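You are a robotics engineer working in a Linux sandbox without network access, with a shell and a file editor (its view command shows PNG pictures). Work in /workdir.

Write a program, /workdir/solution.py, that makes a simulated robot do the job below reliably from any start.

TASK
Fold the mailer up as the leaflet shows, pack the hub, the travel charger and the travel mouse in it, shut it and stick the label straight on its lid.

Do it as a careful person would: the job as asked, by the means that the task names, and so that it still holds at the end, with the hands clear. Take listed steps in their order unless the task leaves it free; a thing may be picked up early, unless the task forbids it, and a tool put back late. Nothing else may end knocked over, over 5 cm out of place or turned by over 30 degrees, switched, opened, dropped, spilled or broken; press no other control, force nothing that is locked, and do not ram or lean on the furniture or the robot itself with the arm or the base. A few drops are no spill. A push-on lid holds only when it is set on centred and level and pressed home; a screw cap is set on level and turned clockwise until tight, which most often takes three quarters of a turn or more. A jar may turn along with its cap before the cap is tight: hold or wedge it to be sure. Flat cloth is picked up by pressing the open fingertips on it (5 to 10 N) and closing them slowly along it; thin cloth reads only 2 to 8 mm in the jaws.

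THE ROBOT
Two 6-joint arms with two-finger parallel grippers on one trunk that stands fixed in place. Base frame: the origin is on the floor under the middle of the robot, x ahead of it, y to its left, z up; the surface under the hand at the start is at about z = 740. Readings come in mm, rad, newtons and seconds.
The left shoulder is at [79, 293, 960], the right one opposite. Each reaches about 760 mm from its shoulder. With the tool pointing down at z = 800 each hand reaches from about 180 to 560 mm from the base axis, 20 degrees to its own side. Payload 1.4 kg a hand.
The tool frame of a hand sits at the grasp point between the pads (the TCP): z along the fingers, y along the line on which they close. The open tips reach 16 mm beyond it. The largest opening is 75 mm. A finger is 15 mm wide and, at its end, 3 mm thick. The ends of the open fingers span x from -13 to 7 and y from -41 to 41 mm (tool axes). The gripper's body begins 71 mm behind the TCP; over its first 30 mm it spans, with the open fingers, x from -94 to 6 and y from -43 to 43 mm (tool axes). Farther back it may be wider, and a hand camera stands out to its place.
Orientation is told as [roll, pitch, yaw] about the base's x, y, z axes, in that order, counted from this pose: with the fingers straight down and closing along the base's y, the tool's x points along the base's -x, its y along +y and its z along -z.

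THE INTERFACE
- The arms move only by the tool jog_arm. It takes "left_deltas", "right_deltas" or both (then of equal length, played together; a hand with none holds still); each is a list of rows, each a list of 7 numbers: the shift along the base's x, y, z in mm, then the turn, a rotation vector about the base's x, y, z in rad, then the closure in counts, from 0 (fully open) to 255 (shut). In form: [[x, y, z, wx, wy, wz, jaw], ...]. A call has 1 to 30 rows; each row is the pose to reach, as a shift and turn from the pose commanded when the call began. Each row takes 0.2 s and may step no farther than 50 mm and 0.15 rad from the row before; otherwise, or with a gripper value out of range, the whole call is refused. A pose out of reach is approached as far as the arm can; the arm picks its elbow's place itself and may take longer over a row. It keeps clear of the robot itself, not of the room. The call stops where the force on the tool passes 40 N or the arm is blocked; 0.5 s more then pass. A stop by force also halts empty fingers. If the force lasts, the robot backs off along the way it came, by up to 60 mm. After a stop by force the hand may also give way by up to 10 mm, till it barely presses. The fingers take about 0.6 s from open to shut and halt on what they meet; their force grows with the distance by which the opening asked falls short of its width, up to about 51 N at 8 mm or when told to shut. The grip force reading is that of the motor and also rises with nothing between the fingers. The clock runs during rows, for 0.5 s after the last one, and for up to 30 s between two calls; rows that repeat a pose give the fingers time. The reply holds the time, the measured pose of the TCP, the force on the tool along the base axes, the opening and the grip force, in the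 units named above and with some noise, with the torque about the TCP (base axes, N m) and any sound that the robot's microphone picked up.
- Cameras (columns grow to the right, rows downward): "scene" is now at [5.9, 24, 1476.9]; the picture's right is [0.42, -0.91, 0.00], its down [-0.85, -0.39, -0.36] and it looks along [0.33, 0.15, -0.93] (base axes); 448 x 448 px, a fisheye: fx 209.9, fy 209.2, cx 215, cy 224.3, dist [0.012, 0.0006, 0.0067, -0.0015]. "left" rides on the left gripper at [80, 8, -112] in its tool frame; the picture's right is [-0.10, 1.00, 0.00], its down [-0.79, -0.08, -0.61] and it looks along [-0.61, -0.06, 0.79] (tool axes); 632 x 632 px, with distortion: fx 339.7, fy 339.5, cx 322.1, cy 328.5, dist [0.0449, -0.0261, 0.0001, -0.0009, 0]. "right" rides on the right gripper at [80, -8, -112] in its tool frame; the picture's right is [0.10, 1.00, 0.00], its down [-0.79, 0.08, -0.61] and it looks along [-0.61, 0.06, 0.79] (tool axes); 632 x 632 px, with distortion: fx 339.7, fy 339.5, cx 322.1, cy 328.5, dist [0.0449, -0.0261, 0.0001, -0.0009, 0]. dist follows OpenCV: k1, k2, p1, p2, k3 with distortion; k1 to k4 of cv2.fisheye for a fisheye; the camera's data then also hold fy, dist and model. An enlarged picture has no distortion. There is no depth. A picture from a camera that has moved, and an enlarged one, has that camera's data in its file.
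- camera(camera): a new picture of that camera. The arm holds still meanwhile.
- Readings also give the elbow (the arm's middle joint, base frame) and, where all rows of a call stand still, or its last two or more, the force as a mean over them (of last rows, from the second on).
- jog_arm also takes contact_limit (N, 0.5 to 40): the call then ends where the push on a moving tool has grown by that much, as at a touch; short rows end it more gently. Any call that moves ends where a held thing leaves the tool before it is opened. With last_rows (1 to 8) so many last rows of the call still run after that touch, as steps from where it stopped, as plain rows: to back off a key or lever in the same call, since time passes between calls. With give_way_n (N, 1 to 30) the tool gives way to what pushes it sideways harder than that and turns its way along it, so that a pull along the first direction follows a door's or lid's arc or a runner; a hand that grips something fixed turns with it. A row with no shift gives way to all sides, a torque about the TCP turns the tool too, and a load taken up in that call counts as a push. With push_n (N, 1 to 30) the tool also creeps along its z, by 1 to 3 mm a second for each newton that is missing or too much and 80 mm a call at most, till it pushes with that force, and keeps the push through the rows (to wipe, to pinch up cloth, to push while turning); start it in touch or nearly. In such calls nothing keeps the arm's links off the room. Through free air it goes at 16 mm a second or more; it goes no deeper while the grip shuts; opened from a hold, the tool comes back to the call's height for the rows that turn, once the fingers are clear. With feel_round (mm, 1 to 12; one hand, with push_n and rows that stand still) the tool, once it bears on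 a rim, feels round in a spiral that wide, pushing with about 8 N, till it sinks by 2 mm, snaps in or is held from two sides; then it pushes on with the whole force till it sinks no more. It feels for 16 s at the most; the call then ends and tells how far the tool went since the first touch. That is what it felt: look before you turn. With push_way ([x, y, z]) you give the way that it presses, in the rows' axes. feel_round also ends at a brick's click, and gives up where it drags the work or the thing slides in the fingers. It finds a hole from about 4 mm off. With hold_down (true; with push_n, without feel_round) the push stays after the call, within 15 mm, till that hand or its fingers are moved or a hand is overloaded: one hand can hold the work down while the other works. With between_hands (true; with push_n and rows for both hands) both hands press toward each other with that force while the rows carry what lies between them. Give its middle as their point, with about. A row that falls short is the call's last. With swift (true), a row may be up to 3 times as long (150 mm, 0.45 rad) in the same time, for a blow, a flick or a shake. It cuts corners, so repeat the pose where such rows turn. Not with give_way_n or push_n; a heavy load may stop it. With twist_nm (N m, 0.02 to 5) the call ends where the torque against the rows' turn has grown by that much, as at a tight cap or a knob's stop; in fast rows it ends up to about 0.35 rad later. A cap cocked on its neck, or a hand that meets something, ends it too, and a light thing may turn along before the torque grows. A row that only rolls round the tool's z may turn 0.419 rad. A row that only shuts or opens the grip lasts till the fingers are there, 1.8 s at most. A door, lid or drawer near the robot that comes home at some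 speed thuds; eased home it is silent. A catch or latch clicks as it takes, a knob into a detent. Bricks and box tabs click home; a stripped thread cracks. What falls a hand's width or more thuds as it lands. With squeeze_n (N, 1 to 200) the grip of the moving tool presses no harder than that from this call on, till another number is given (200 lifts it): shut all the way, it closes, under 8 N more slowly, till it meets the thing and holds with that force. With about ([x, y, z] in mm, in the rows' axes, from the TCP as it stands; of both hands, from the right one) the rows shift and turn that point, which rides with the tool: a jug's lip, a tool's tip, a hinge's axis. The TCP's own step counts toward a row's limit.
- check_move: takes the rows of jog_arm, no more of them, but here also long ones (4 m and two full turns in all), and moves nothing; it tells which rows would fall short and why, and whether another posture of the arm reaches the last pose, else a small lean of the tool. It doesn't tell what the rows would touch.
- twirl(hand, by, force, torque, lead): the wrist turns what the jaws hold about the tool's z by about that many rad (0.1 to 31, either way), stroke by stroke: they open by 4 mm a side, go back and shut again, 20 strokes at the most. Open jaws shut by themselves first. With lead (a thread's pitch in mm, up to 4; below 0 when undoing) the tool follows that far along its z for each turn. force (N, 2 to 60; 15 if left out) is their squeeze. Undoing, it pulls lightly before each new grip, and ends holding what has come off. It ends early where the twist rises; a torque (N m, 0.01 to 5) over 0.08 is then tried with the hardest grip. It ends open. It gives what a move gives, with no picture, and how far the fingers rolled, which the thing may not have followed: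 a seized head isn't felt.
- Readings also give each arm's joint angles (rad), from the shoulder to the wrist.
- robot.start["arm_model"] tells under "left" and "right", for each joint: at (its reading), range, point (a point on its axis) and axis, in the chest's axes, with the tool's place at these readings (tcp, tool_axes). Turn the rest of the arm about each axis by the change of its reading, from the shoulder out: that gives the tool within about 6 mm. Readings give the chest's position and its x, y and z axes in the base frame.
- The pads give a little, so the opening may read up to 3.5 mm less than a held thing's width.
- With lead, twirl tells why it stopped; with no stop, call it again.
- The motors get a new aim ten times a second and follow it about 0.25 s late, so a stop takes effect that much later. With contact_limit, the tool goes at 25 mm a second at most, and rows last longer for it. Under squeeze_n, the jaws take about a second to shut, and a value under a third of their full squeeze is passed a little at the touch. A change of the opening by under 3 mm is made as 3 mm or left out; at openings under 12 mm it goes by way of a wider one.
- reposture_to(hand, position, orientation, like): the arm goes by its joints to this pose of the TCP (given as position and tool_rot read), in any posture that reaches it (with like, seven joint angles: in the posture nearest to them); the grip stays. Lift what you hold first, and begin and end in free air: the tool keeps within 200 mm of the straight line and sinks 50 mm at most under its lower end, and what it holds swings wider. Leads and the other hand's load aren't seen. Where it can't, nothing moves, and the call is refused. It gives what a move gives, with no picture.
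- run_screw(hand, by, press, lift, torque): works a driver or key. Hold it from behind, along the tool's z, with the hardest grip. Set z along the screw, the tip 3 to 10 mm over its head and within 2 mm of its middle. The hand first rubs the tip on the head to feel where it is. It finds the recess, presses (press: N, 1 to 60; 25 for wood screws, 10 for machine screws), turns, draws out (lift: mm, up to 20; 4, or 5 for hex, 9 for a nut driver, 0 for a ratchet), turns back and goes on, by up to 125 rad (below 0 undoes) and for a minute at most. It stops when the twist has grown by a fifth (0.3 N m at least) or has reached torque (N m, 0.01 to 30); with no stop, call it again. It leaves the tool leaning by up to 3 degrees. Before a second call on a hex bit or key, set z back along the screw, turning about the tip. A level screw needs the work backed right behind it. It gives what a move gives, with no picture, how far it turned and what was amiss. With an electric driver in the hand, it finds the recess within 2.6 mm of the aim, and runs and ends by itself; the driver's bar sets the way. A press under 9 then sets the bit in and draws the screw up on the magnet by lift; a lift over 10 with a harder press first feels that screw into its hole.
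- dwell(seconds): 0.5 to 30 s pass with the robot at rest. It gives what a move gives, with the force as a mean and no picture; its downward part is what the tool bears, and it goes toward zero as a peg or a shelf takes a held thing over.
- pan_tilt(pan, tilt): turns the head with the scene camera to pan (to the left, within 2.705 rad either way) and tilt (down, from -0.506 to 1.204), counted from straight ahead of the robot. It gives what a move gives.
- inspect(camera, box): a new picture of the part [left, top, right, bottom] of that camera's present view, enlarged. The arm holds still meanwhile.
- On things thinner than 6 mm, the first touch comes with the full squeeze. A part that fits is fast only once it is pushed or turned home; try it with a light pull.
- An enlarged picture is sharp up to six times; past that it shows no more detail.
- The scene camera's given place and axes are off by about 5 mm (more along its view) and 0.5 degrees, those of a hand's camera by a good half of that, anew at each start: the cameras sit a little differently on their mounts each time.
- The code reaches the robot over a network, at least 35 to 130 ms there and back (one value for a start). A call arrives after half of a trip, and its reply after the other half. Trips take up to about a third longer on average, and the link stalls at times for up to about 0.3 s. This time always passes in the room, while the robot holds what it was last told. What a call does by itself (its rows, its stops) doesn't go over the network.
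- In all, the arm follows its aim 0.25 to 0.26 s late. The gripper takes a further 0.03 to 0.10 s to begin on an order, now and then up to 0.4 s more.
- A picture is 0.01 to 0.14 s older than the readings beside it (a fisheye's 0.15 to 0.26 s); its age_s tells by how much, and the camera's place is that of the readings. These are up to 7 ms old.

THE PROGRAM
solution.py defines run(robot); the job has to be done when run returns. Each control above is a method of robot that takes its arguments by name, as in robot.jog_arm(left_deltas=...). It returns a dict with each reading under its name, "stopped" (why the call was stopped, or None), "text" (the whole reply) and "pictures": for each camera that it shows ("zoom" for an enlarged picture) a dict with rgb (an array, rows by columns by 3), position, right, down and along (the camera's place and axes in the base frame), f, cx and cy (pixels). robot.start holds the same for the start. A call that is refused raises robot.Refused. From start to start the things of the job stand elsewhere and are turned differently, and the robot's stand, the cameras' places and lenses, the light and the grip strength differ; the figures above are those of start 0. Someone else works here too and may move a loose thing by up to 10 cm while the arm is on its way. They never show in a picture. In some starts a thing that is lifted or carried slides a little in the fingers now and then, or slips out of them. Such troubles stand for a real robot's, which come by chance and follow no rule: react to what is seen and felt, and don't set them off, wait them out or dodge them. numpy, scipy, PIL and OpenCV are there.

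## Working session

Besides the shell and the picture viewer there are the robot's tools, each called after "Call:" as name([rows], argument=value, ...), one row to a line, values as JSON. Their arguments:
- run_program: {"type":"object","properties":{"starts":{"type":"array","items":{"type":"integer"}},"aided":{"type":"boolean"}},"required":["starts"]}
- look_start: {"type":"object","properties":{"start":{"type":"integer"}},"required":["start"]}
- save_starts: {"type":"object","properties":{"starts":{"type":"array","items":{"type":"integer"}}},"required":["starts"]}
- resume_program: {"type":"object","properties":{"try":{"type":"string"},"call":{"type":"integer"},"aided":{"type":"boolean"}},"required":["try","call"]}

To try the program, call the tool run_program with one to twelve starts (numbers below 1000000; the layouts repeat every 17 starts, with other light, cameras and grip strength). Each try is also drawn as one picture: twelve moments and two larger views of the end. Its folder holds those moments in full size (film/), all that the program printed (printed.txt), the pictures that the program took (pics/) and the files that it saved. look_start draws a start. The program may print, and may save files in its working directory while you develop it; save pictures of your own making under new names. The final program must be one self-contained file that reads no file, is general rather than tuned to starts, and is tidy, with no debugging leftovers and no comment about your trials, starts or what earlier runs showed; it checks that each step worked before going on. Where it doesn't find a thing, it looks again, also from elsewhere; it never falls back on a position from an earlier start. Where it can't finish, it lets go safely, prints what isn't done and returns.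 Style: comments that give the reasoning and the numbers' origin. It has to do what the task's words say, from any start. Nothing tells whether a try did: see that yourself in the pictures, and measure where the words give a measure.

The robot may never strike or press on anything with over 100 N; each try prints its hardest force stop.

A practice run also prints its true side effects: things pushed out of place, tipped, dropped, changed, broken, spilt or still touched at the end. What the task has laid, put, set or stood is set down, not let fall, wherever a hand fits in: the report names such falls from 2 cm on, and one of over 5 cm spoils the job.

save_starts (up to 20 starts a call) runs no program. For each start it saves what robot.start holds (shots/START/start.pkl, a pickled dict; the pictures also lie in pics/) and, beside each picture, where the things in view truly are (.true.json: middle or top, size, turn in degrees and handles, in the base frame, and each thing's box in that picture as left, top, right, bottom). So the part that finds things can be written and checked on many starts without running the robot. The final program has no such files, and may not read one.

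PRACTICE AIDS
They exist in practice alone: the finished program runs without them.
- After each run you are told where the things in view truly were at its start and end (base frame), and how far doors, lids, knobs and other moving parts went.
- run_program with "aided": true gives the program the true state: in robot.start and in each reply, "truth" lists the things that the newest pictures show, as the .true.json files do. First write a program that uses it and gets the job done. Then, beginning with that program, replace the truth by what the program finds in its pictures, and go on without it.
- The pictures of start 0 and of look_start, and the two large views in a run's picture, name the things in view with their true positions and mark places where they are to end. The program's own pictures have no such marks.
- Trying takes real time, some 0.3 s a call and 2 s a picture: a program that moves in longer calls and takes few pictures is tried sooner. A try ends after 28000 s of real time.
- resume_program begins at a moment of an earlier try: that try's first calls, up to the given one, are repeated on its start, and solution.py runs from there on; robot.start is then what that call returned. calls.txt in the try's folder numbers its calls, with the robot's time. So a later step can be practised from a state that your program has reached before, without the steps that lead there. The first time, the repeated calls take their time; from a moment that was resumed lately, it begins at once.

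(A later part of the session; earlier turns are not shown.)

```bash
cd /workdir && cat src/d_blank.py src/d_sight.py
```

```text
# ---------------------------------------------------------------- the flat blank as a gauge
# The blank's outline is large, flat and known, so a picture of it tells where the camera was.

CELL = 4.0                          # the table is mapped in cells of this size, over the arms' reach
MAP_X, MAP_Y = np.arange(120, 800, CELL), np.arange(-680, 600, CELL)
# Logarithms of red/blue and red/green of the brown card, over those of the grey table.
CARD_TINT = np.array([0.52, 0.20])
# The corner of each open fingertip that is topmost in the hand camera's picture.
FINGER_ENDS = np.array([[5.5, -39.7, -0.3], [5.5, 39.7, -0.3]])


def grid(xs, ys, z):
    x, y = np.meshgrid(xs, ys, indexing="ij")
    return np.stack([x, y, np.full(x.shape, z)], -1)


def tints(logs):
    return np.stack([logs[..., 0] - logs[..., 2], logs[..., 0] - logs[..., 1]], -1)


def spot_blank(picture):
    """(x, y, heading) of the blank to a cell and a few degrees, and how much of it was seen."""
    tint = tints(picture.sample(picture.logs(), grid(MAP_X, MAP_Y, TABLE_Z)))
    middle = tint[(MAP_X > 320) & (MAP_X < 680)][:, abs(MAP_Y + 50) < 450].reshape(-1, 2)
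    tint -= np.nanpercentile(middle, 35, axis=0)
    card = (np.linalg.norm((tint - CARD_TINT) / [0.28, 0.10], axis=-1) < 1).astype(np.float32)
    reach = int(310 / CELL)
    card = cv2.copyMakeBorder(card, reach, reach, reach, reach, cv2.BORDER_CONSTANT)
    best = (0.0, None)
    for heading in range(-180, 180, 3):
        corners = OUTLINE @ about(UP, heading)[:2, :2].T / CELL + reach
        shape = cv2.fillPoly(np.zeros((2 * reach + 1,) * 2, np.float32), [corners[:, ::-1].round().astype(np.int32)], 1)
        # Card just outside the outline counts against a place.
        score = cv2.matchTemplate(card, (2 * shape - cv2.dilate(shape, np.ones((9, 9)))) / shape.sum(), cv2.TM_CCORR)
        i, j = np.unravel_index(score.argmax(), score.shape)
        if score[i, j] > best[0]:
            best = (score[i, j], np.array([MAP_X[i], MAP_Y[j], heading]))
    return best[1], best[0]


def find_outline(picture, logs, camera, reach):
    """Outline points of the blank, the pixels within reach where brown turns to grey, and the normals."""
    points, normals = edge_points(OUTLINE, 6.0)
    # Of a cut edge that faces the camera it is the lower rim that borders on the table.
    points[:, 2] = np.where(np.sum((camera[:3, 3] - points) * normals, 1) > 0, 0, CARD)
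    at = picture.pixels(points, camera)
    along = picture.pixels(points + np.cross(UP, normals), camera) - at
    across = unit(np.c_[-along[:, 1], along[:, 0]])
    steps = np.arange(-reach - 4, reach + 4.1, 0.5)
    lines = np.moveaxis(at[:, None] + across[:, None] * steps[:, None], -1, 0)[::-1]
    brown = map_coordinates(logs[..., 0] - logs[..., 2], lines, order=1, cval=np.nan)
    light = map_coordinates(logs[..., 1], lines, order=1)
    kernel = -np.arange(-8, 9) * np.exp(-np.arange(-8, 9) ** 2 / 12.5)
    drop = np.nan_to_num(sliding_window_view(brown, 17, 1) @ (kernel / kernel[:8].sum()))
    drop[light[:, 16:] < light[:, :-16] - 0.35] = 0         # that is the edge of a dark finger
    rows, top = np.arange(len(at)), drop.argmax(1).clip(1, drop.shape[1] - 2)
    before, peak, after = (drop[rows, top + k] for k in (-1, 0, 1))
    fine = 0.5 * (before - after) / (before - 2 * peak + after - 1e-9)
    good = (peak > 0.15) & (abs(fine) <= 0.6) & (before > 0) & (after > 0)
    # In the logarithms a blurred edge lies 0.3 pixels inside the card.
    found = at + across * (steps[top + 8] + fine / 2 + 0.3)[:, None]
    return points[good], found[good], across[good]


def fit_outline(picture, camera_for, spread, reaches):
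    """Fit the numbers that camera_for turns into the camera's pose in the blank's frame.

    Returns them with the covariance of that pose, or None if the outline wasn't found."""
    logs, spread = picture.logs(), np.asarray(spread, float)
    numbers = np.zeros(len(spread))
    for reach in reaches:
        points, found, across = find_outline(picture, logs, camera_for(numbers), reach)
        if len(points) < 70:                                # of some 250
            return None

        def misses(camera):
            return np.sum((picture.pixels(points, camera) - found) * across, 1)
        numbers = least_squares(lambda x: np.r_[misses(camera_for(x)), x / spread * reach ** 2 / 200], numbers,
                                loss="cauchy", f_scale=reach / 5, x_scale=spread, ftol=1e-4).x
    camera = camera_for(numbers)
    if np.median(abs(misses(camera))) > 0.6:
        return None
    slopes = np.array([(misses(camera @ nudge(step)) - misses(camera)) / 1e-4 for step in 1e-4 * np.eye(6)])
    return numbers, np.linalg.inv(slopes @ slopes.T) * 0.5 ** 2


def finger_end(picture, near):
    """The pixel at the top of the dark fingertip near the given one; None against a dark ground."""
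    zoom, half = 4, 16
    left, top = int(near[0]) - half, int(near[1]) - half
    patch = picture.rgb[top:top + 2 * half + 8, left:left + 2 * half].mean(-1)
    patch = cv2.resize(patch, None, fx=zoom, fy=zoom, interpolation=cv2.INTER_CUBIC)
    dark, light = np.percentile(patch[-8 * zoom:], 10), np.percentile(patch, 60)
    if light < 1.6 * dark:
        return None
    _, blobs, stats, _ = cv2.connectedComponentsWithStats((patch < (dark + light) / 2).astype(np.uint8))
    finger = 1 + stats[1:, cv2.CC_STAT_AREA].argmax()
    row = stats[finger, cv2.CC_STAT_TOP]
    columns = np.nonzero(blobs[row:row + 3 * zoom] == finger)[1]
    return np.array([left + (columns.mean() + 0.5) / zoom, top + row / zoom]) - 0.5 if row else None


def sight_blank(arm, picture, blank):
    """Learn about an arm's errors from its camera's picture of the blank, which lies at a known pose."""
    ends = [finger_end(picture, near) for near in picture.pixels(FINGER_ENDS, arm.camera_seat())]
    if all(end is not None for end in ends):
        arm.finger_ends.append(ends)
    guess = invert(blank) @ picture.frame
    # At first the camera may be off by 8 degrees, which is 48 pixels.
    reaches = (50, 40, 30, 20, 10, 5, 3, 3) if len(arm.sightings) < 3 else (20, 10, 5, 3, 3)
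    fit = fit_outline(picture, lambda x: guess @ nudge(x), [10, 10, 10, 0.08, 0.08, 0.08], reaches)
    if fit is None:
        return False
    # The model of the arm is itself good to 0.3 mm and a thousandth of a rad.
    weights = np.linalg.cholesky(np.linalg.inv(fit[1] + np.diag([0.3] * 3 + [0.001] * 3) ** 2)).T
    arm.sightings.append((arm.joints - arm.slack, invert(blank @ guess @ nudge(fit[0])), weights))

    def misses(errors):
        seat, out = arm.camera_seat(errors), [(errors - USUAL) / SPREAD]
        for joints, into_camera, weight in arm.sightings:
            off = into_camera @ arm.tip_at(joints, errors) @ seat
            out.append(weight @ np.r_[off[:3, 3], off[2, 1], off[0, 2], off[1, 0]])
        if arm.finger_ends:
            out.append((picture.pixels(FINGER_ENDS, seat) - np.median(arm.finger_ends, 0)).ravel() / 0.3)
        return np.concatenate(out)
    arm.errors = least_squares(misses, arm.errors, loss="soft_l1", f_scale=2, x_scale=SPREAD, ftol=1e-3).x
    return True



# ---------------------------------------------------------------- the things on the table

# Length, width, heights of the rim that faces the camera and of the far one, and how square the
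# outline is (2 would be an ellipse); then light and the two tints over those of the table.
LOOKS = {
    "hub": (105, 34, 2, 17, 50, (-0.03, -0.08, -0.03)),
    "travel charger": (64, 44, 2, 19, 50, (0.35, -0.04, -0.02)),
    "travel mouse": (95, 55, 10, 10, 2.5, (-0.60, -0.50, -0.19)),
    "label": (91, 102, 75, 75, 50, (0.44, -0.04, -0.02))}
GOODS = ("hub", "travel charger", "travel mouse")
GOODS_HEIGHT = 23.0
LOW, TALL = 45.0, 82.0              # heights allowed for a small thing that has to stay, and for a large one
SURE, LIKELY = 0.35, 0.22           # a thing in plain view has a likeness of 0.4 to 0.7


def footprint(name, place, margin=0.0):
    x, y = np.array(LOOKS[name][:2]) / 2 + margin
    return placed(place, rectangle(-x, x, -y, y))


def colours(picture, blur=0.8):
    logs = picture.logs(blur)
    return np.dstack([logs[..., 1], tints(logs)])


def disc(radius):
    return cv2.getStructuringElement(cv2.MORPH_ELLIPSE, (2 * int(radius / CELL) + 1,) * 2)


def cells(points):
    """The indices of the table's map for points."""
    at = ((np.asarray(points)[..., :2] - [MAP_X[0], MAP_Y[0]]) / CELL).round().astype(int)
    return tuple(np.moveaxis(at.clip(0, [len(MAP_X) - 1, len(MAP_Y) - 1]), -1, 0))


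def patch(corners):
    """The cells of the map within a polygon."""
    return cv2.fillPoly(np.zeros((len(MAP_X), len(MAP_Y)), np.uint8), [np.int32(np.c_[cells(corners)[::-1]])], 1)


def placed(places, points):
    """Points (x, y) of a thing, for each of many places (x, y, heading) of it."""
    places = np.asarray(places, float)[..., None, :]
    x, y, c, s = *np.transpose(points)[:2], cos(places[..., 2]), sin(places[..., 2])
    return np.stack([places[..., 0] + c * x - s * y, places[..., 1] + s * x + c * y], -1)


def likeness(picture, image, look, places, probe):
    """From 0 to 1 for each place: has it the thing's colour, with a step within probe mm of all four sides?"""
    length, width, low, high, power, colour = look

    def at(points, z):
        flat = placed(places, points)
        return np.nan_to_num(picture.sample(image, np.dstack([flat, TABLE_Z + z + 0 * flat[..., 0]])), nan=9)
    t = np.linspace(-0.8, 0.8, 8)
    bulge = (1 - abs(t) ** power) ** (1 / power)
    rim = np.r_[np.c_[bulge, t], np.c_[-bulge, t], np.c_[t, bulge], np.c_[t, -bulge]] * [length / 2, width / 2]
    out = np.repeat([(1, 0), (-1, 0), (0, 1), (0, -1)], 8, 0)
    facing = np.sum((picture.frame[:2, 3] - placed(places, rim)) * placed(places * [0, 0, 1], out), -1) > 0
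    outmost, sides = np.where(facing, low, high), 0
    for z, share in ((outmost, 0.6), (high, 0.4)):
        step = (at(rim + probe * out, z) - at(rim - probe * out, z)).clip(-1, 1)
        step /= np.linalg.norm(step, axis=-1, keepdims=True) + (0.3 if low > 50 else 0.12)
        # Along a true side the steps are alike, so they are averaged with their signs.
        sides += share * np.linalg.norm(step.reshape(-1, 8, 4, 3).mean(2), axis=-1)
    inside = at(np.r_[0.35 * rim[::4], 0.75 * rim[1::3]], high)
    off = np.sum(((inside - colour) / ([0.3, 0.15, 0.07] + np.abs(colour) / 4)) ** 2, -1)
    near, far = at(rim + 10 * out, outmost), at(rim + 16 * out, outmost)
    # Behind the label lies the black top of its feeder; round the goods the ground is plain.
    setting = far[:, :8, 0] < -0.5 if low > 50 else np.linalg.norm(near - far, axis=-1) < 0.2
    return sides.prod(1) ** 0.125 * np.exp(-off ** 2).mean(1) * setting.mean(1)


def find_thing(picture, ground, look, spots):
    """The best likeness of a thing at or near the spots (x, y) in a picture, and its place."""
    image = (colours(picture) - ground).astype(np.float32)
    # Only spots of its colour are tried, and only those with an edge in every direction.
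    rough = cv2.morphologyEx(image[..., 0], cv2.MORPH_GRADIENT, np.ones((5, 5)))
    tops = np.c_[spots, np.full(len(spots), TABLE_Z + look[3])][:, None]
    tops = tops[np.all(abs(picture.sample(cv2.blur(image, (9, 9)), tops)[:, 0] - look[5]) < [0.45, 0.14, 0.07], -1)]
    rays = np.arange(12, look[0] * 0.75, 2)[:, None] * [[[cos(a), sin(a), 0]] for a in range(0, 360, 60)]
    edged = picture.sample(rough, tops[:, None] + rays).max(-1) > 0.05
    spots = tops[edged.sum(1) >= 5, 0, :2]
    best = (0.0, None)
    if not len(spots):
        return best
    places = np.array([np.c_[spots, np.full(len(spots), heading)] for heading in range(-90, 90, 9)])
    scores = np.concatenate([likeness(picture, image, look, row, 4.0) for row in places])
    around = np.mgrid[-2:3, -2:3, -2:3].reshape(3, -1).T
    for place in places.reshape(-1, 3)[np.argsort(-scores)[:4]]:
        for step, probe in ((2.5, 2.5), (1.0, 1.5), (0.4, 1.2)):
            scores = likeness(picture, image, look, place + step * around, probe)
            place = place + step * around[scores.argmax()]
        if scores.max() > best[0]:
            best = (scores.max(), place)
    return best


def map_table(pictures, blank):
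    """The colour of the table, and the cells in which it is bare all the way to the blank."""
    points = grid(MAP_X, MAP_Y, TABLE_Z)
    layers = np.full(points.shape[:2] + (4,), np.nan, np.float32)
    for picture in pictures:
        image = colours(picture, 1.5)
        rough = cv2.morphologyEx(image[..., 0], cv2.MORPH_GRADIENT, np.ones((5, 5)))
        seen = picture.sample(np.dstack([image, rough]), points)
        layers = np.where(np.isnan(seen[..., :1]), layers, seen)
    ring = cv2.dilate(blank, disc(40)) > cv2.dilate(blank, disc(12))
    ground = np.nanmedian(layers[ring, :3], 0)
    plain = (layers[..., 3] < 0.09) & np.all(abs(layers[..., :3] - ground) < [0.6, 0.14, 0.07], -1)
    _, parts = cv2.connectedComponents(cv2.morphologyEx(plain.astype(np.uint8), cv2.MORPH_OPEN, disc(8)), connectivity=4)
    bare = np.isin(parts, parts[ring]) & (parts > 0)
    return ground, bare.astype(np.uint8)


def find_edge(picture):
    """The x of the table's front edge from a hand's camera over it: the floor beyond is darker."""
    xs, y = np.arange(165, picture.frame[0, 3] + 10), picture.frame[1, 3]
    blue = picture.sample(picture.logs(), grid(xs, np.arange(y - 200, y + 200, 2.0), TABLE_Z))[..., 2]
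    rise = np.nan_to_num(blue[2:] - blue[:-2]).clip(-0.4, 0.4).mean(1)
    return xs[rise.argmax() + 1] if rise.max() > 0.06 else None


# ---------------------------------------------------------------- the mailer as it is folded

def arm_balls(arm):
    """Balls (middle, radius) that cover an arm with its hand."""
    joints, tip = arm.chain(arm.joints)[1], arm.tip
    balls = [(middle, 50) for i in (1, 2, 3) for middle in np.linspace(joints[i], joints[i + 1], 6)]
    return balls + [(carry(tip, ball[:3]), ball[3]) for ball in [
        (-44, 0, -190, 45), (-44, 0, -140, 45), (-44, 0, -90, 55), (87, 0, -139, 25), (40, 0, -135, 15)]]


def brownness(picture, ground, edge, arms):
    """1 where a picture shows card, -1 where it doesn't, and 0 where an arm or a dark finger may hide some."""
    image = colours(picture, 0.6) - ground
    share = image[..., 1:] @ CARD_TINT / (CARD_TINT @ CARD_TINT)
    # Card seen at a grazing angle keeps only 0.4 of its tint, so an edge lies at half of what is near.
    half = np.clip(cv2.blur(cv2.dilate(share, np.ones((7, 7))), (5, 5)) / 2, 0.2, 0.5)
    brown = np.where(share > 2.5, -1, np.clip(2 * share / half - 2, -1, 1))     # beyond 2.5 it is orange
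    hidden = cv2.dilate(((image[..., 0] < -0.75) & (share < 0.1)).astype(np.uint8), np.ones((5, 5)))
    for middle, radius in (ball for arm in arms for ball in arm_balls(arm)):
        depth = carry(invert(picture.frame), middle)[2]
        cv2.circle(hidden, picture.pixels(middle).astype(int).tolist(), int(picture.data["f"] * radius / depth), 1, -1)
    # The room's floor, beyond the table's edge, is brownish too.
    beyond = np.c_[rectangle(100, edge + 3, -600, 600), [TABLE_Z] * 4]
    cv2.fillConvexPoly(hidden, np.int32(picture.pixels(beyond)), 1)
    return np.where(hidden, 0, brown).astype(np.float32)


def silhouette(picture, place, folds):
    frames = panel_frames(on_table(*place), folds)
    shape = np.zeros(picture.rgb.shape[:2], np.uint8)
    for name, (_, _, _, corners) in PANELS.items():
        slab = np.c_[np.r_[corners, corners], np.repeat([0, CARD], len(corners))]
        hull = cv2.convexHull(np.int32(16 * picture.pixels(carry(frames[name], slab))))
        cv2.fillConvexPoly(shape, hull, 1, shift=4)
    return shape


def fit_mailer(picture, brown, place, folds, loose):
    """The place, and the angles of the loose panels, with which the mailer's silhouette covers the brown.

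    Also returns the share of it that does."""
    def state(x):
        return place + x[:3] * [1, 1, 0.4], {**folds, **{name: folds.get(name, 0) + by for name, by in zip(loose, x[3:])}}

    def score(x):
        # A panel whose angle doesn't show keeps the one expected.
        return brown[silhouette(picture, *state(x)) > 0].sum() - 2 * abs(x[3:]).sum()
    x = np.zeros(3 + len(loose))
    ways = np.r_[np.eye(len(x)), -np.diff(np.eye(len(x))[3:], axis=0)]      # next panels may turn against each other
    best = score(x)
    for step in (16, 8, 4, 2, 1, 0.5):
        before = None
        while before != best:
            before = best
            for way in np.r_[ways, -ways] * step:
                while (tried := score(x + way)) > best:
                    x, best = x + way, tried
    covered = brown[silhouette(picture, *state(x)) > 0]
    return *state(x), np.sum(covered > 0) / max(np.sum(covered != 0), 0.3 * len(covered), 1)
```

```bash
cd /workdir && cat src/e_bench.py src/e_move.py
```

```text
# ---------------------------------------------------------------- looking round

# (yaw, lean, toward) of the right hand for its pictures of the blank; the left one mirrors them.
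# They span the postures in which the hands then work.
GAUGE_VIEWS = [(20, 10, 40), (-45, 20, 40), (-20, 35, 90), (45, 40, 80), (95, 30, 100), (135, 15, 60),
               (80, 30, 10), (10, 35, 0)]


def mirrored(side, yaw, lean=0.0, toward=0.0):
    """Axes given for the right hand, for the hand of either side."""
    return hand(-side * yaw, lean, -side * toward)


class Bench(Rig):
    """Gauging the arms, and keeping track of what lies where."""

    def __init__(self, robot):
        super().__init__(robot)
        self.place = None               # x, y and heading of the mailer
        self.folds = {}                 # the angle of each of its panels
        self.things = {}                # x, y and heading of the goods and of the label
        self.ground = None              # the table's colour to the head camera
        self.edge = None                # x of its front edge
        self.spots = None               # the places on it where a loose thing can lie
        self.heights = None             # map of what stands on it and has to stay

    @property
    def box(self):
        return on_table(*self.place)

    def park(self, *arms):
        self.rise(*arms)
        self.play({arm: arm.swing(PARKED, FULL_OPENING) for arm in arms})

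    def rise(self, *arms, height=100.0):
        """Lift hands over the things on the table; those that are far out come nearer as they rise."""
        plans = {}
        for arm in arms:
            lack, way = TABLE_Z + height - arm.aim[2, 3], (arm.points[0] - arm.aim[:3, 3]) * [1, 1, 0]
            for nearer in (0, 0.4, 1) if lack > 5 else ():
                target = pose(lack * (UP + nearer * unit(way))) @ arm.aim
                if arm.solve(target, arm.goal)[1] < 1:
                    plans[arm] = arm.along([target], 180)
                    break
        if plans:
            self.play(plans)

    def overview(self):
        return self.look(grid(MAP_X[[15, -1]], MAP_Y[[15, -5]], TABLE_Z).reshape(-1, 3))

    def look_at_blank(self):
        return self.look(carry(self.box, np.c_[OUTLINE * 1.1, np.zeros(len(OUTLINE))]))

    def gauge_head(self):
        """Find the blank, and correct the head camera's height and tilt so that it lies flat on the table."""
        self.place, seen = spot_blank(self.overview())
        if seen < 0.6:
            return False
        picture = self.look_at_blank()

        def head(x):
            return pose(picture.told[:3, 3] + x[3] * UP, turn([x[4], x[5], 0]) @ picture.told[:3, :3])
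        fit = fit_outline(picture, lambda x: invert(on_table(*(self.place + x[:3]))) @ head(x),
                          [20, 20, 5, 8, 0.01, 0.01], (14, 8, 4, 3, 3))
        if fit is not None:
            self.place, self.head.frame = self.place + fit[0][:3], head(fit[0])
        return fit is not None

    def find_blank(self):
        """Measure where the flat blank lies now, and return how far that is from where it was."""
        before = self.place
        for anew in (False, True, True):
            if anew:
                self.park(*self.arms.values())
                place, seen = spot_blank(self.overview())
                self.place = place if seen > 0.4 else before
            picture = self.look_at_blank()
            fit = fit_outline(picture, lambda x: invert(on_table(*(self.place + x))) @ picture.frame,
                              [30, 30, 10], (20, 12, 6, 3, 3))
            if fit is not None:
                self.place = self.place + fit[0]
                return np.linalg.norm(shift(before, self.place) * [1, 1, 3])
        raise Stuck("the blank can't be found")

    def show_blank(self, arm):
        """Show the blank to a hand's camera from several sides."""
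        middle = carry(self.box, [50, 0, 0])
        for view in GAUGE_VIEWS:
            axes = mirrored(arm.side, *view)
            # The fingers leave the picture free around 20 degrees off the tool's axis.
            sight = axes @ [-sin(20), 0, cos(20)]
            place = middle - 320 * sight - axes @ arm.camera_seat()[:3, 3]
            place = np.clip(place, [230, -300, TABLE_Z + 130], [520, 300, TABLE_Z + 220])
            home = np.r_[arm.points[0, :2] + [250, -arm.side * 150], place[2]]
            for share in (0, 0.25, 0.5, 0.75):
                joints = arm.posture(pose(place + share * (home - place), axes))
                if joints is not None:
                    plan = arm.swing(joints, FULL_OPENING)
                    self.play({arm: plan + plan[-1:] * 3})
                    sight_blank(arm, self.look_from(arm), self.box)
                    break


    def gauge(self):
        for arm in self.arms.values():
            self.anchor(arm)
        self.park(*self.arms.values())
        for tilt in (1.1, 1.0, 1.2):
            self.aim_head(tilt=tilt)
            if self.gauge_head():
                break
        else:
            raise Stuck("the blank can't be found")
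        for arm in self.arms.values():
            for _ in range(3):
                arm.sightings, arm.errors = [], USUAL.copy()
                self.show_blank(arm)
                self.park(arm)
                # If the blank was moved meanwhile, the pictures don't belong together.
                if self.find_blank() < 2 and len(arm.sightings) >= 6:
                    break
            else:
                raise Stuck(f"the {arm.name} arm can't be gauged")

    def measure_edge(self):
        """The robot's own plate hides a near edge from the head, so the hand that will work there looks."""
        arm = self.arms[RIGHT]
        for y in (-150, -250, -50):
            plan = arm.swing(arm.posture(pose([330, y, TABLE_Z + 130], hand(80, 10, 0))), FULL_OPENING)
            self.play({arm: plan + plan[-1:] * 3})
            self.edge = find_edge(self.look_from(arm))
            if self.edge is not None:
                return self.park(arm)
        raise Stuck("the table's edge can't be found")

    def tiles(self):
        return [self.look(grid([x - 150, x + 150], [y - 170, y + 170], TABLE_Z).reshape(-1, 3))
                for x in (330, 600) for y in (390, 130, -130, -420)]

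    def seek(self, name, pictures=None):
        """Find a thing anywhere on the table. Parked arms hide its ends, so they then swing farther out."""
        best = (0.0, None)
        for swung in (0.0, -0.6, 0.4):
            if swung or pictures is None:
                self.rise(*self.arms.values())
                self.play({arm: arm.swing(PARKED + [swung, 0, 0, 0, 0, 0]) for arm in self.arms.values()})
                pictures = self.tiles()
            spots = self.spots[name == "label"]
            for other, place in self.things.items():
                if other != name:
                    spots = spots[np.linalg.norm(spots - place[:2], axis=1) > (70 if other == "label" else 30)]
            best = max([best] + [find_thing(picture, self.ground, LOOKS[name], spots) for picture in pictures],
                       key=lambda found: found[0])
            if best[0] > SURE:
                break
        if best[0] < LIKELY:
            raise Stuck(f"the {name} can't be found")
        self.things[name] = best[1]
        trace(self, "seek", name, best)

    def chart(self):
        """Find the label and the goods, and map what else stands on the table."""
        pictures, free = self.tiles(), patch(placed(self.place, OUTLINE))
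        self.ground, bare = map_table(pictures, free)
        free |= bare
        points = grid(MAP_X, MAP_Y, TABLE_Z)[..., :2]
        reach = np.min([np.linalg.norm(points - arm.points[0, :2], axis=-1) for arm in self.arms.values()], 0)
        # Goods have mostly table round them, unlike the drawings on the leaflet and the print on the label.
        ring = disc(76) - np.pad(disc(60), 4)
        around = cv2.filter2D(np.float32(free), -1, ring / ring.sum())
        self.spots = points[(around > 0.45) & (reach < 620)], points[(free == 0) & (reach < 680)]
        for name in ("label",) + GOODS[::-1]:
            self.seek(name, pictures)
        eye = self.head.frame[:3, 3]
        for name in GOODS:
            foot = footprint(name, self.things[name], 8)
            hidden = eye[:2] + (foot - eye[:2]) * (1 + GOODS_HEIGHT / (eye[2] - TABLE_Z))
            free |= patch(foot) | patch(hidden)
        free[MAP_X < self.edge + 12] = 1
        fixed = cv2.morphologyEx(1 - free, cv2.MORPH_OPEN, disc(12))
        _, parts, stats, _ = cv2.connectedComponentsWithStats(fixed)
        small = stats[parts, cv2.CC_STAT_AREA] * CELL ** 2 < 100 ** 2
        self.heights = np.maximum(fixed * np.where(small, LOW, TALL), TALL * patch(footprint("label", self.things["label"])))

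    def survey(self, *loose):
        """Measure the mailer's place, and the angles of the panels named; returns how far it has moved."""
        before, folds = self.place, self.folds
        for margin in (40, 160, 40, 40):
            frames = panel_frames(self.box, folds)
            corners = np.concatenate([carry(frames[name], np.pad(PANELS[name][3], ((0, 0), (0, 1)))) for name in PANELS])
            picture = self.look(np.r_[corners + [margin, margin, 0], corners - [margin, margin, 0]])
            brown = brownness(picture, self.ground, self.edge, self.arms.values())
            last, (self.place, self.folds, covered) = self.place, fit_mailer(picture, brown, self.place, folds, loose)
            trace(self, "survey", picture, loose, covered)
            if margin < 100 and covered > 0.6 and np.linalg.norm(shift(last, self.place) * [1, 1, 3]) < 25:
                return np.linalg.norm(shift(before, self.place) * [1, 1, 2])
        raise Stuck("the mailer isn't to be seen as it should be")


# ---------------------------------------------------------------- moving the mailer about

MIDDLE = np.array([[45.0, 0.0]])    # of the smallest circle round the flat blank
# Where a fingertip may press to drag the blank; the first of them lie on the floor's side of its back crease.
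DRAG_POINTS = np.array([(x, side * y) for x, y in [
    (30, 185), (-30, 185), (30, 130), (-30, 130), (-85, 122), (-85, 40), (0, 60), (85, 122), (180, 110), (245, 55),
    (170, 30)] for side in SIDES])
# Corners of a hand in its own frame: x, y for shut fingers, z, and the share of the opening that adds to y.
HAND_CORNERS = np.array([(x, side * y, z, side * share) for side in SIDES for x, y, z, share in [
    (0, 3, 0, 0.5), (6, 10, -26, 0.5), (-30, 10, -26, 0.5), (6, 19, -47, 0.5), (-52, 19, -47, 0.5), (6, 24, -82, 0.5),
    (-93, 24, -66, 0.5), (-3, 43, -102, 0), (-82, 43, -82, 0), (102, 20, -124, 0), (102, 20, -154, 0)]])


def spread(zones):
    """Points that fill rectangles (x0, x1, y0, y1)."""
    return np.concatenate([grid(np.linspace(x0, x1, 2 + int(abs(x1 - x0) / 25)),
                                np.linspace(y0, y1, 2 + int(abs(y1 - y0) / 25)), 0).reshape(-1, 3)
                           for x0, x1, y0, y1 in zones])


def distances(taken):
    """For each cell of the map how far it is from the cells taken; negative within them."""
    outside, inside = (cv2.distanceTransform(np.uint8(part), cv2.DIST_L2, 5) for part in (taken == 0, taken > 0))
    return CELL * np.minimum(outside - inside, 500)


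def hindrance(arm, target, opening, heights):
    """How many corners of a hand would meet something at a pose; infinite if the arm can't take it."""
    joints = arm.posture(target)
    x, y, z = carry(target, HAND_CORNERS[:, :3] + opening * np.outer(HAND_CORNERS[:, 3], [0, 1, 0])).T
    # The plate that carries the arms ends at x = 160, between z = 790 and 855.
    if joints is None or np.any((joints < arm.low + 0.04) | (joints > arm.high - 0.04) | (joints[2] > 2.75)) \
            or np.any((x < 175) & (z > 782) & (z < 861)):
        return np.inf
    return np.sum(z - TABLE_Z < heights[cells(np.c_[x, y])] - 1)


class Mover(Bench):
    def spot(self, place, axes, point=(0, 0, 0)):
        """The pose of a hand that has a point of its own at a place; place and axes in the mailer's frame."""
        return self.box @ pose(np.asarray(place, float) - axes @ point, axes)

    def travel(self, targets):
        """Swing hands {arm: (pose, opening)} through the air to poses that are high over the table."""
        self.rise(*targets)
        postures = {arm: arm.posture(target) for arm, (target, _) in targets.items()}
        if any(joints is None for joints in postures.values()):
            raise Stuck("a place is out of reach")
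        self.play({arm: arm.swing(joints, targets[arm][1]) for arm, joints in postures.items()})

    def stand_by(self, *arms):
        """Beside the mailer the hands hide little of it, and can turn any way."""
        self.travel({arm: (self.beside(arm), arm.opening) for arm in arms})

    def beside(self, arm):
        return pose([self.place[0] - 45, self.place[1] + arm.side * 210, TABLE_Z + 110], mirrored(arm.side, 0, 25, 90))

    def hop(self, targets, height=70.0):
        """Bring hands {arm: (pose, opening)} to poses by way of a height over the table."""
        plans = {}
        for arm, (target, opening) in targets.items():
            ends = [pose([0, 0, max(0, TABLE_Z + height - end[2, 3])]) @ end for end in (arm.aim, target)]
            plans[arm] = arm.along([*ends, target], 180, opening=[arm.opening, opening, opening])
        self.play(plans)
        self.settle(*targets)

    def hold(self, arm, place, axes, force=22.0, height=70.0):
        target = self.spot([*place, CARD], axes)
        self.hop({arm: (pose(20 * UP) @ target, 0)}, height)
        self.move(arm, [target, target], 40, [(0, 0, 0), -force * UP])

    def unhold(self, *arms):
        self.play({arm: arm.along([arm.tip, pose(30 * UP) @ arm.tip], 80) for arm in arms})

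    def station(self, xs, ys, headings, liked, low, tall=()):
        """The place nearest to the one liked at which the zones of a step are free, and its cost.

        In the low zones nothing may stand; in the others only low things."""
        places = np.stack(np.meshgrid(xs, ys, headings), -1).reshape(-1, 3).astype(float)
        cost = np.linalg.norm((places - liked) * [2, 1, 4], axis=1)
        for zones, height in ((low, LOW), ([*low, *tall], TALL)):
            room = distances(self.heights >= height)[cells(placed(places, spread(zones)))].min(1)
            cost += 15 * np.maximum(0, 10 - room)
        return places[cost.argmin()], cost.min()

    def route(self, start, goal):
        """Places, one drag apart, by which the flat blank gets to a goal without touching what has to stay."""
        room, turned = distances(self.heights), shift(start, goal)[2]
        rim = edge_points(OUTLINE, 40)[0][:, :2] - MIDDLE
        ends = placed([start, goal], MIDDLE)[:, 0]
        ways = [np.c_[[ends[0], by, by, ends[1]], start[2] + turned * np.array([0, *shares, 1])]
                for by in [ends[1], *grid(np.arange(self.edge + 130, 500, 20), np.arange(-200, 201, 20), 0).reshape(-1, 3)[:, :2]]
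                for shares in ((1, 1), (0.5, 0.5), (0, 0), (0, 1), (0.25, 0.75))]

        def cost(way):
            gaps = room[cells(placed(np.linspace(way[:-1], way[1:], 10), rim))].min(-1)
            lengths = np.linalg.norm(np.diff(way, axis=0) * [1, 1, 3], axis=1)
            return lengths @ (1 + np.mean(np.maximum(0, 25 - gaps) ** 2, 0) / 40) + 30 * np.count_nonzero(lengths > 1)
        way, places = min(ways, key=cost), []
        for a, b in zip(way, way[1:]):
            count = int(np.ceil(max(abs(b - a) / [200, 200, 40]) - 0.02))
            places += [np.r_[placed(a + (b - a) * (i + 1) / count, -MIDDLE)[0], a[2] + (b - a)[2] * (i + 1) / count]
                       for i in range(count)]
        return places

    def drag(self, goal, points):
        """Drag the blank to a place under two fingertips, each as far out on its own side as it can go."""
        tracks = placed(np.linspace(self.place, self.place + shift(self.place, goal), 6), points)
        ways = {}
        for arm in self.arms.values():
            for i in np.argsort(-(arm.side * tracks[..., 1]).min(0)):
                out = tracks[:, i] - arm.points[0, :2]
                # Beyond 400 mm from its shoulder a hand has to lean outward.
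                lean = np.interp(np.linalg.norm(out, axis=1).max(), [380, 620], [0, 45])
                axes = hand(bearing(out[3]) - arm.side * 30, lean, bearing(out[3]))
                way = [pose([*point, TABLE_Z + CARD], axes) for point in tracks[:, i]]
                tried = [way[0], way[3], way[5], pose(100 * UP) @ way[0], pose(30 * UP) @ way[5]]
                if tracks[:, i, 0].min() > self.edge + 12 and not any(hindrance(arm, at, 0, self.heights) for at in tried):
                    ways[arm] = way
                    break
            else:
                raise Stuck("the blank is out of reach")
        self.travel({arm: (pose(100 * UP) @ way[0], 0) for arm, way in ways.items()})
        self.hop({arm: (pose(25 * UP) @ way[0], 0) for arm, way in ways.items()})
        self.play({arm: arm.along(way[:1] * 2, 50, [(0, 0, 0), -7 * UP]) for arm, way in ways.items()})
        # Half of the 7 N is needed against the table's friction; what the soft arms still lag is then made up.
        slips = {arm: arm.tip[:3, 3] - way[0][:3, 3] for arm, way in ways.items()}
        pulls = {arm: 2.5 * unit(np.diff(way, axis=0)[:, :3, 3]) - 7 * UP for arm, way in ways.items()}
        self.play({arm: arm.along(way[1:], 80, pulls[arm]) for arm, way in ways.items()})
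        for _ in range(4):
            lags = {arm: (way[-1][:3, 3] + slips[arm] - arm.tip[:3, 3]) * [1, 1, 0] for arm, way in ways.items()}
            trace(self, "lag", *lags.values())
            if max(map(np.linalg.norm, lags.values())) < 2:
                break
            self.play({arm: arm.along([pose(lag) @ arm.aim], 40, arm.push) for arm, lag in lags.items()})
        self.unhold(*ways)
        self.place = np.array(goal, float)
        self.park(*ways)

    def slide(self, goal, near_enough):
        """Bring the blank to a place, looking after each drag where it has got to."""
        flat, places = not self.folds, self.route(self.place, goal)
        for _ in range(len(places) + 6):
            if len(places) <= 1 and near_enough(shift(self.place, goal)):
                return
            self.drag(places.pop(0) if places else goal, DRAG_POINTS if flat else DRAG_POINTS[:14])
            if (self.find_blank() if flat else self.survey("back")) > 40:
                places = self.route(self.place, goal)
            trace(self, "dragged", self.place, goal)
        raise Stuck("the blank doesn't slide to its place")
```

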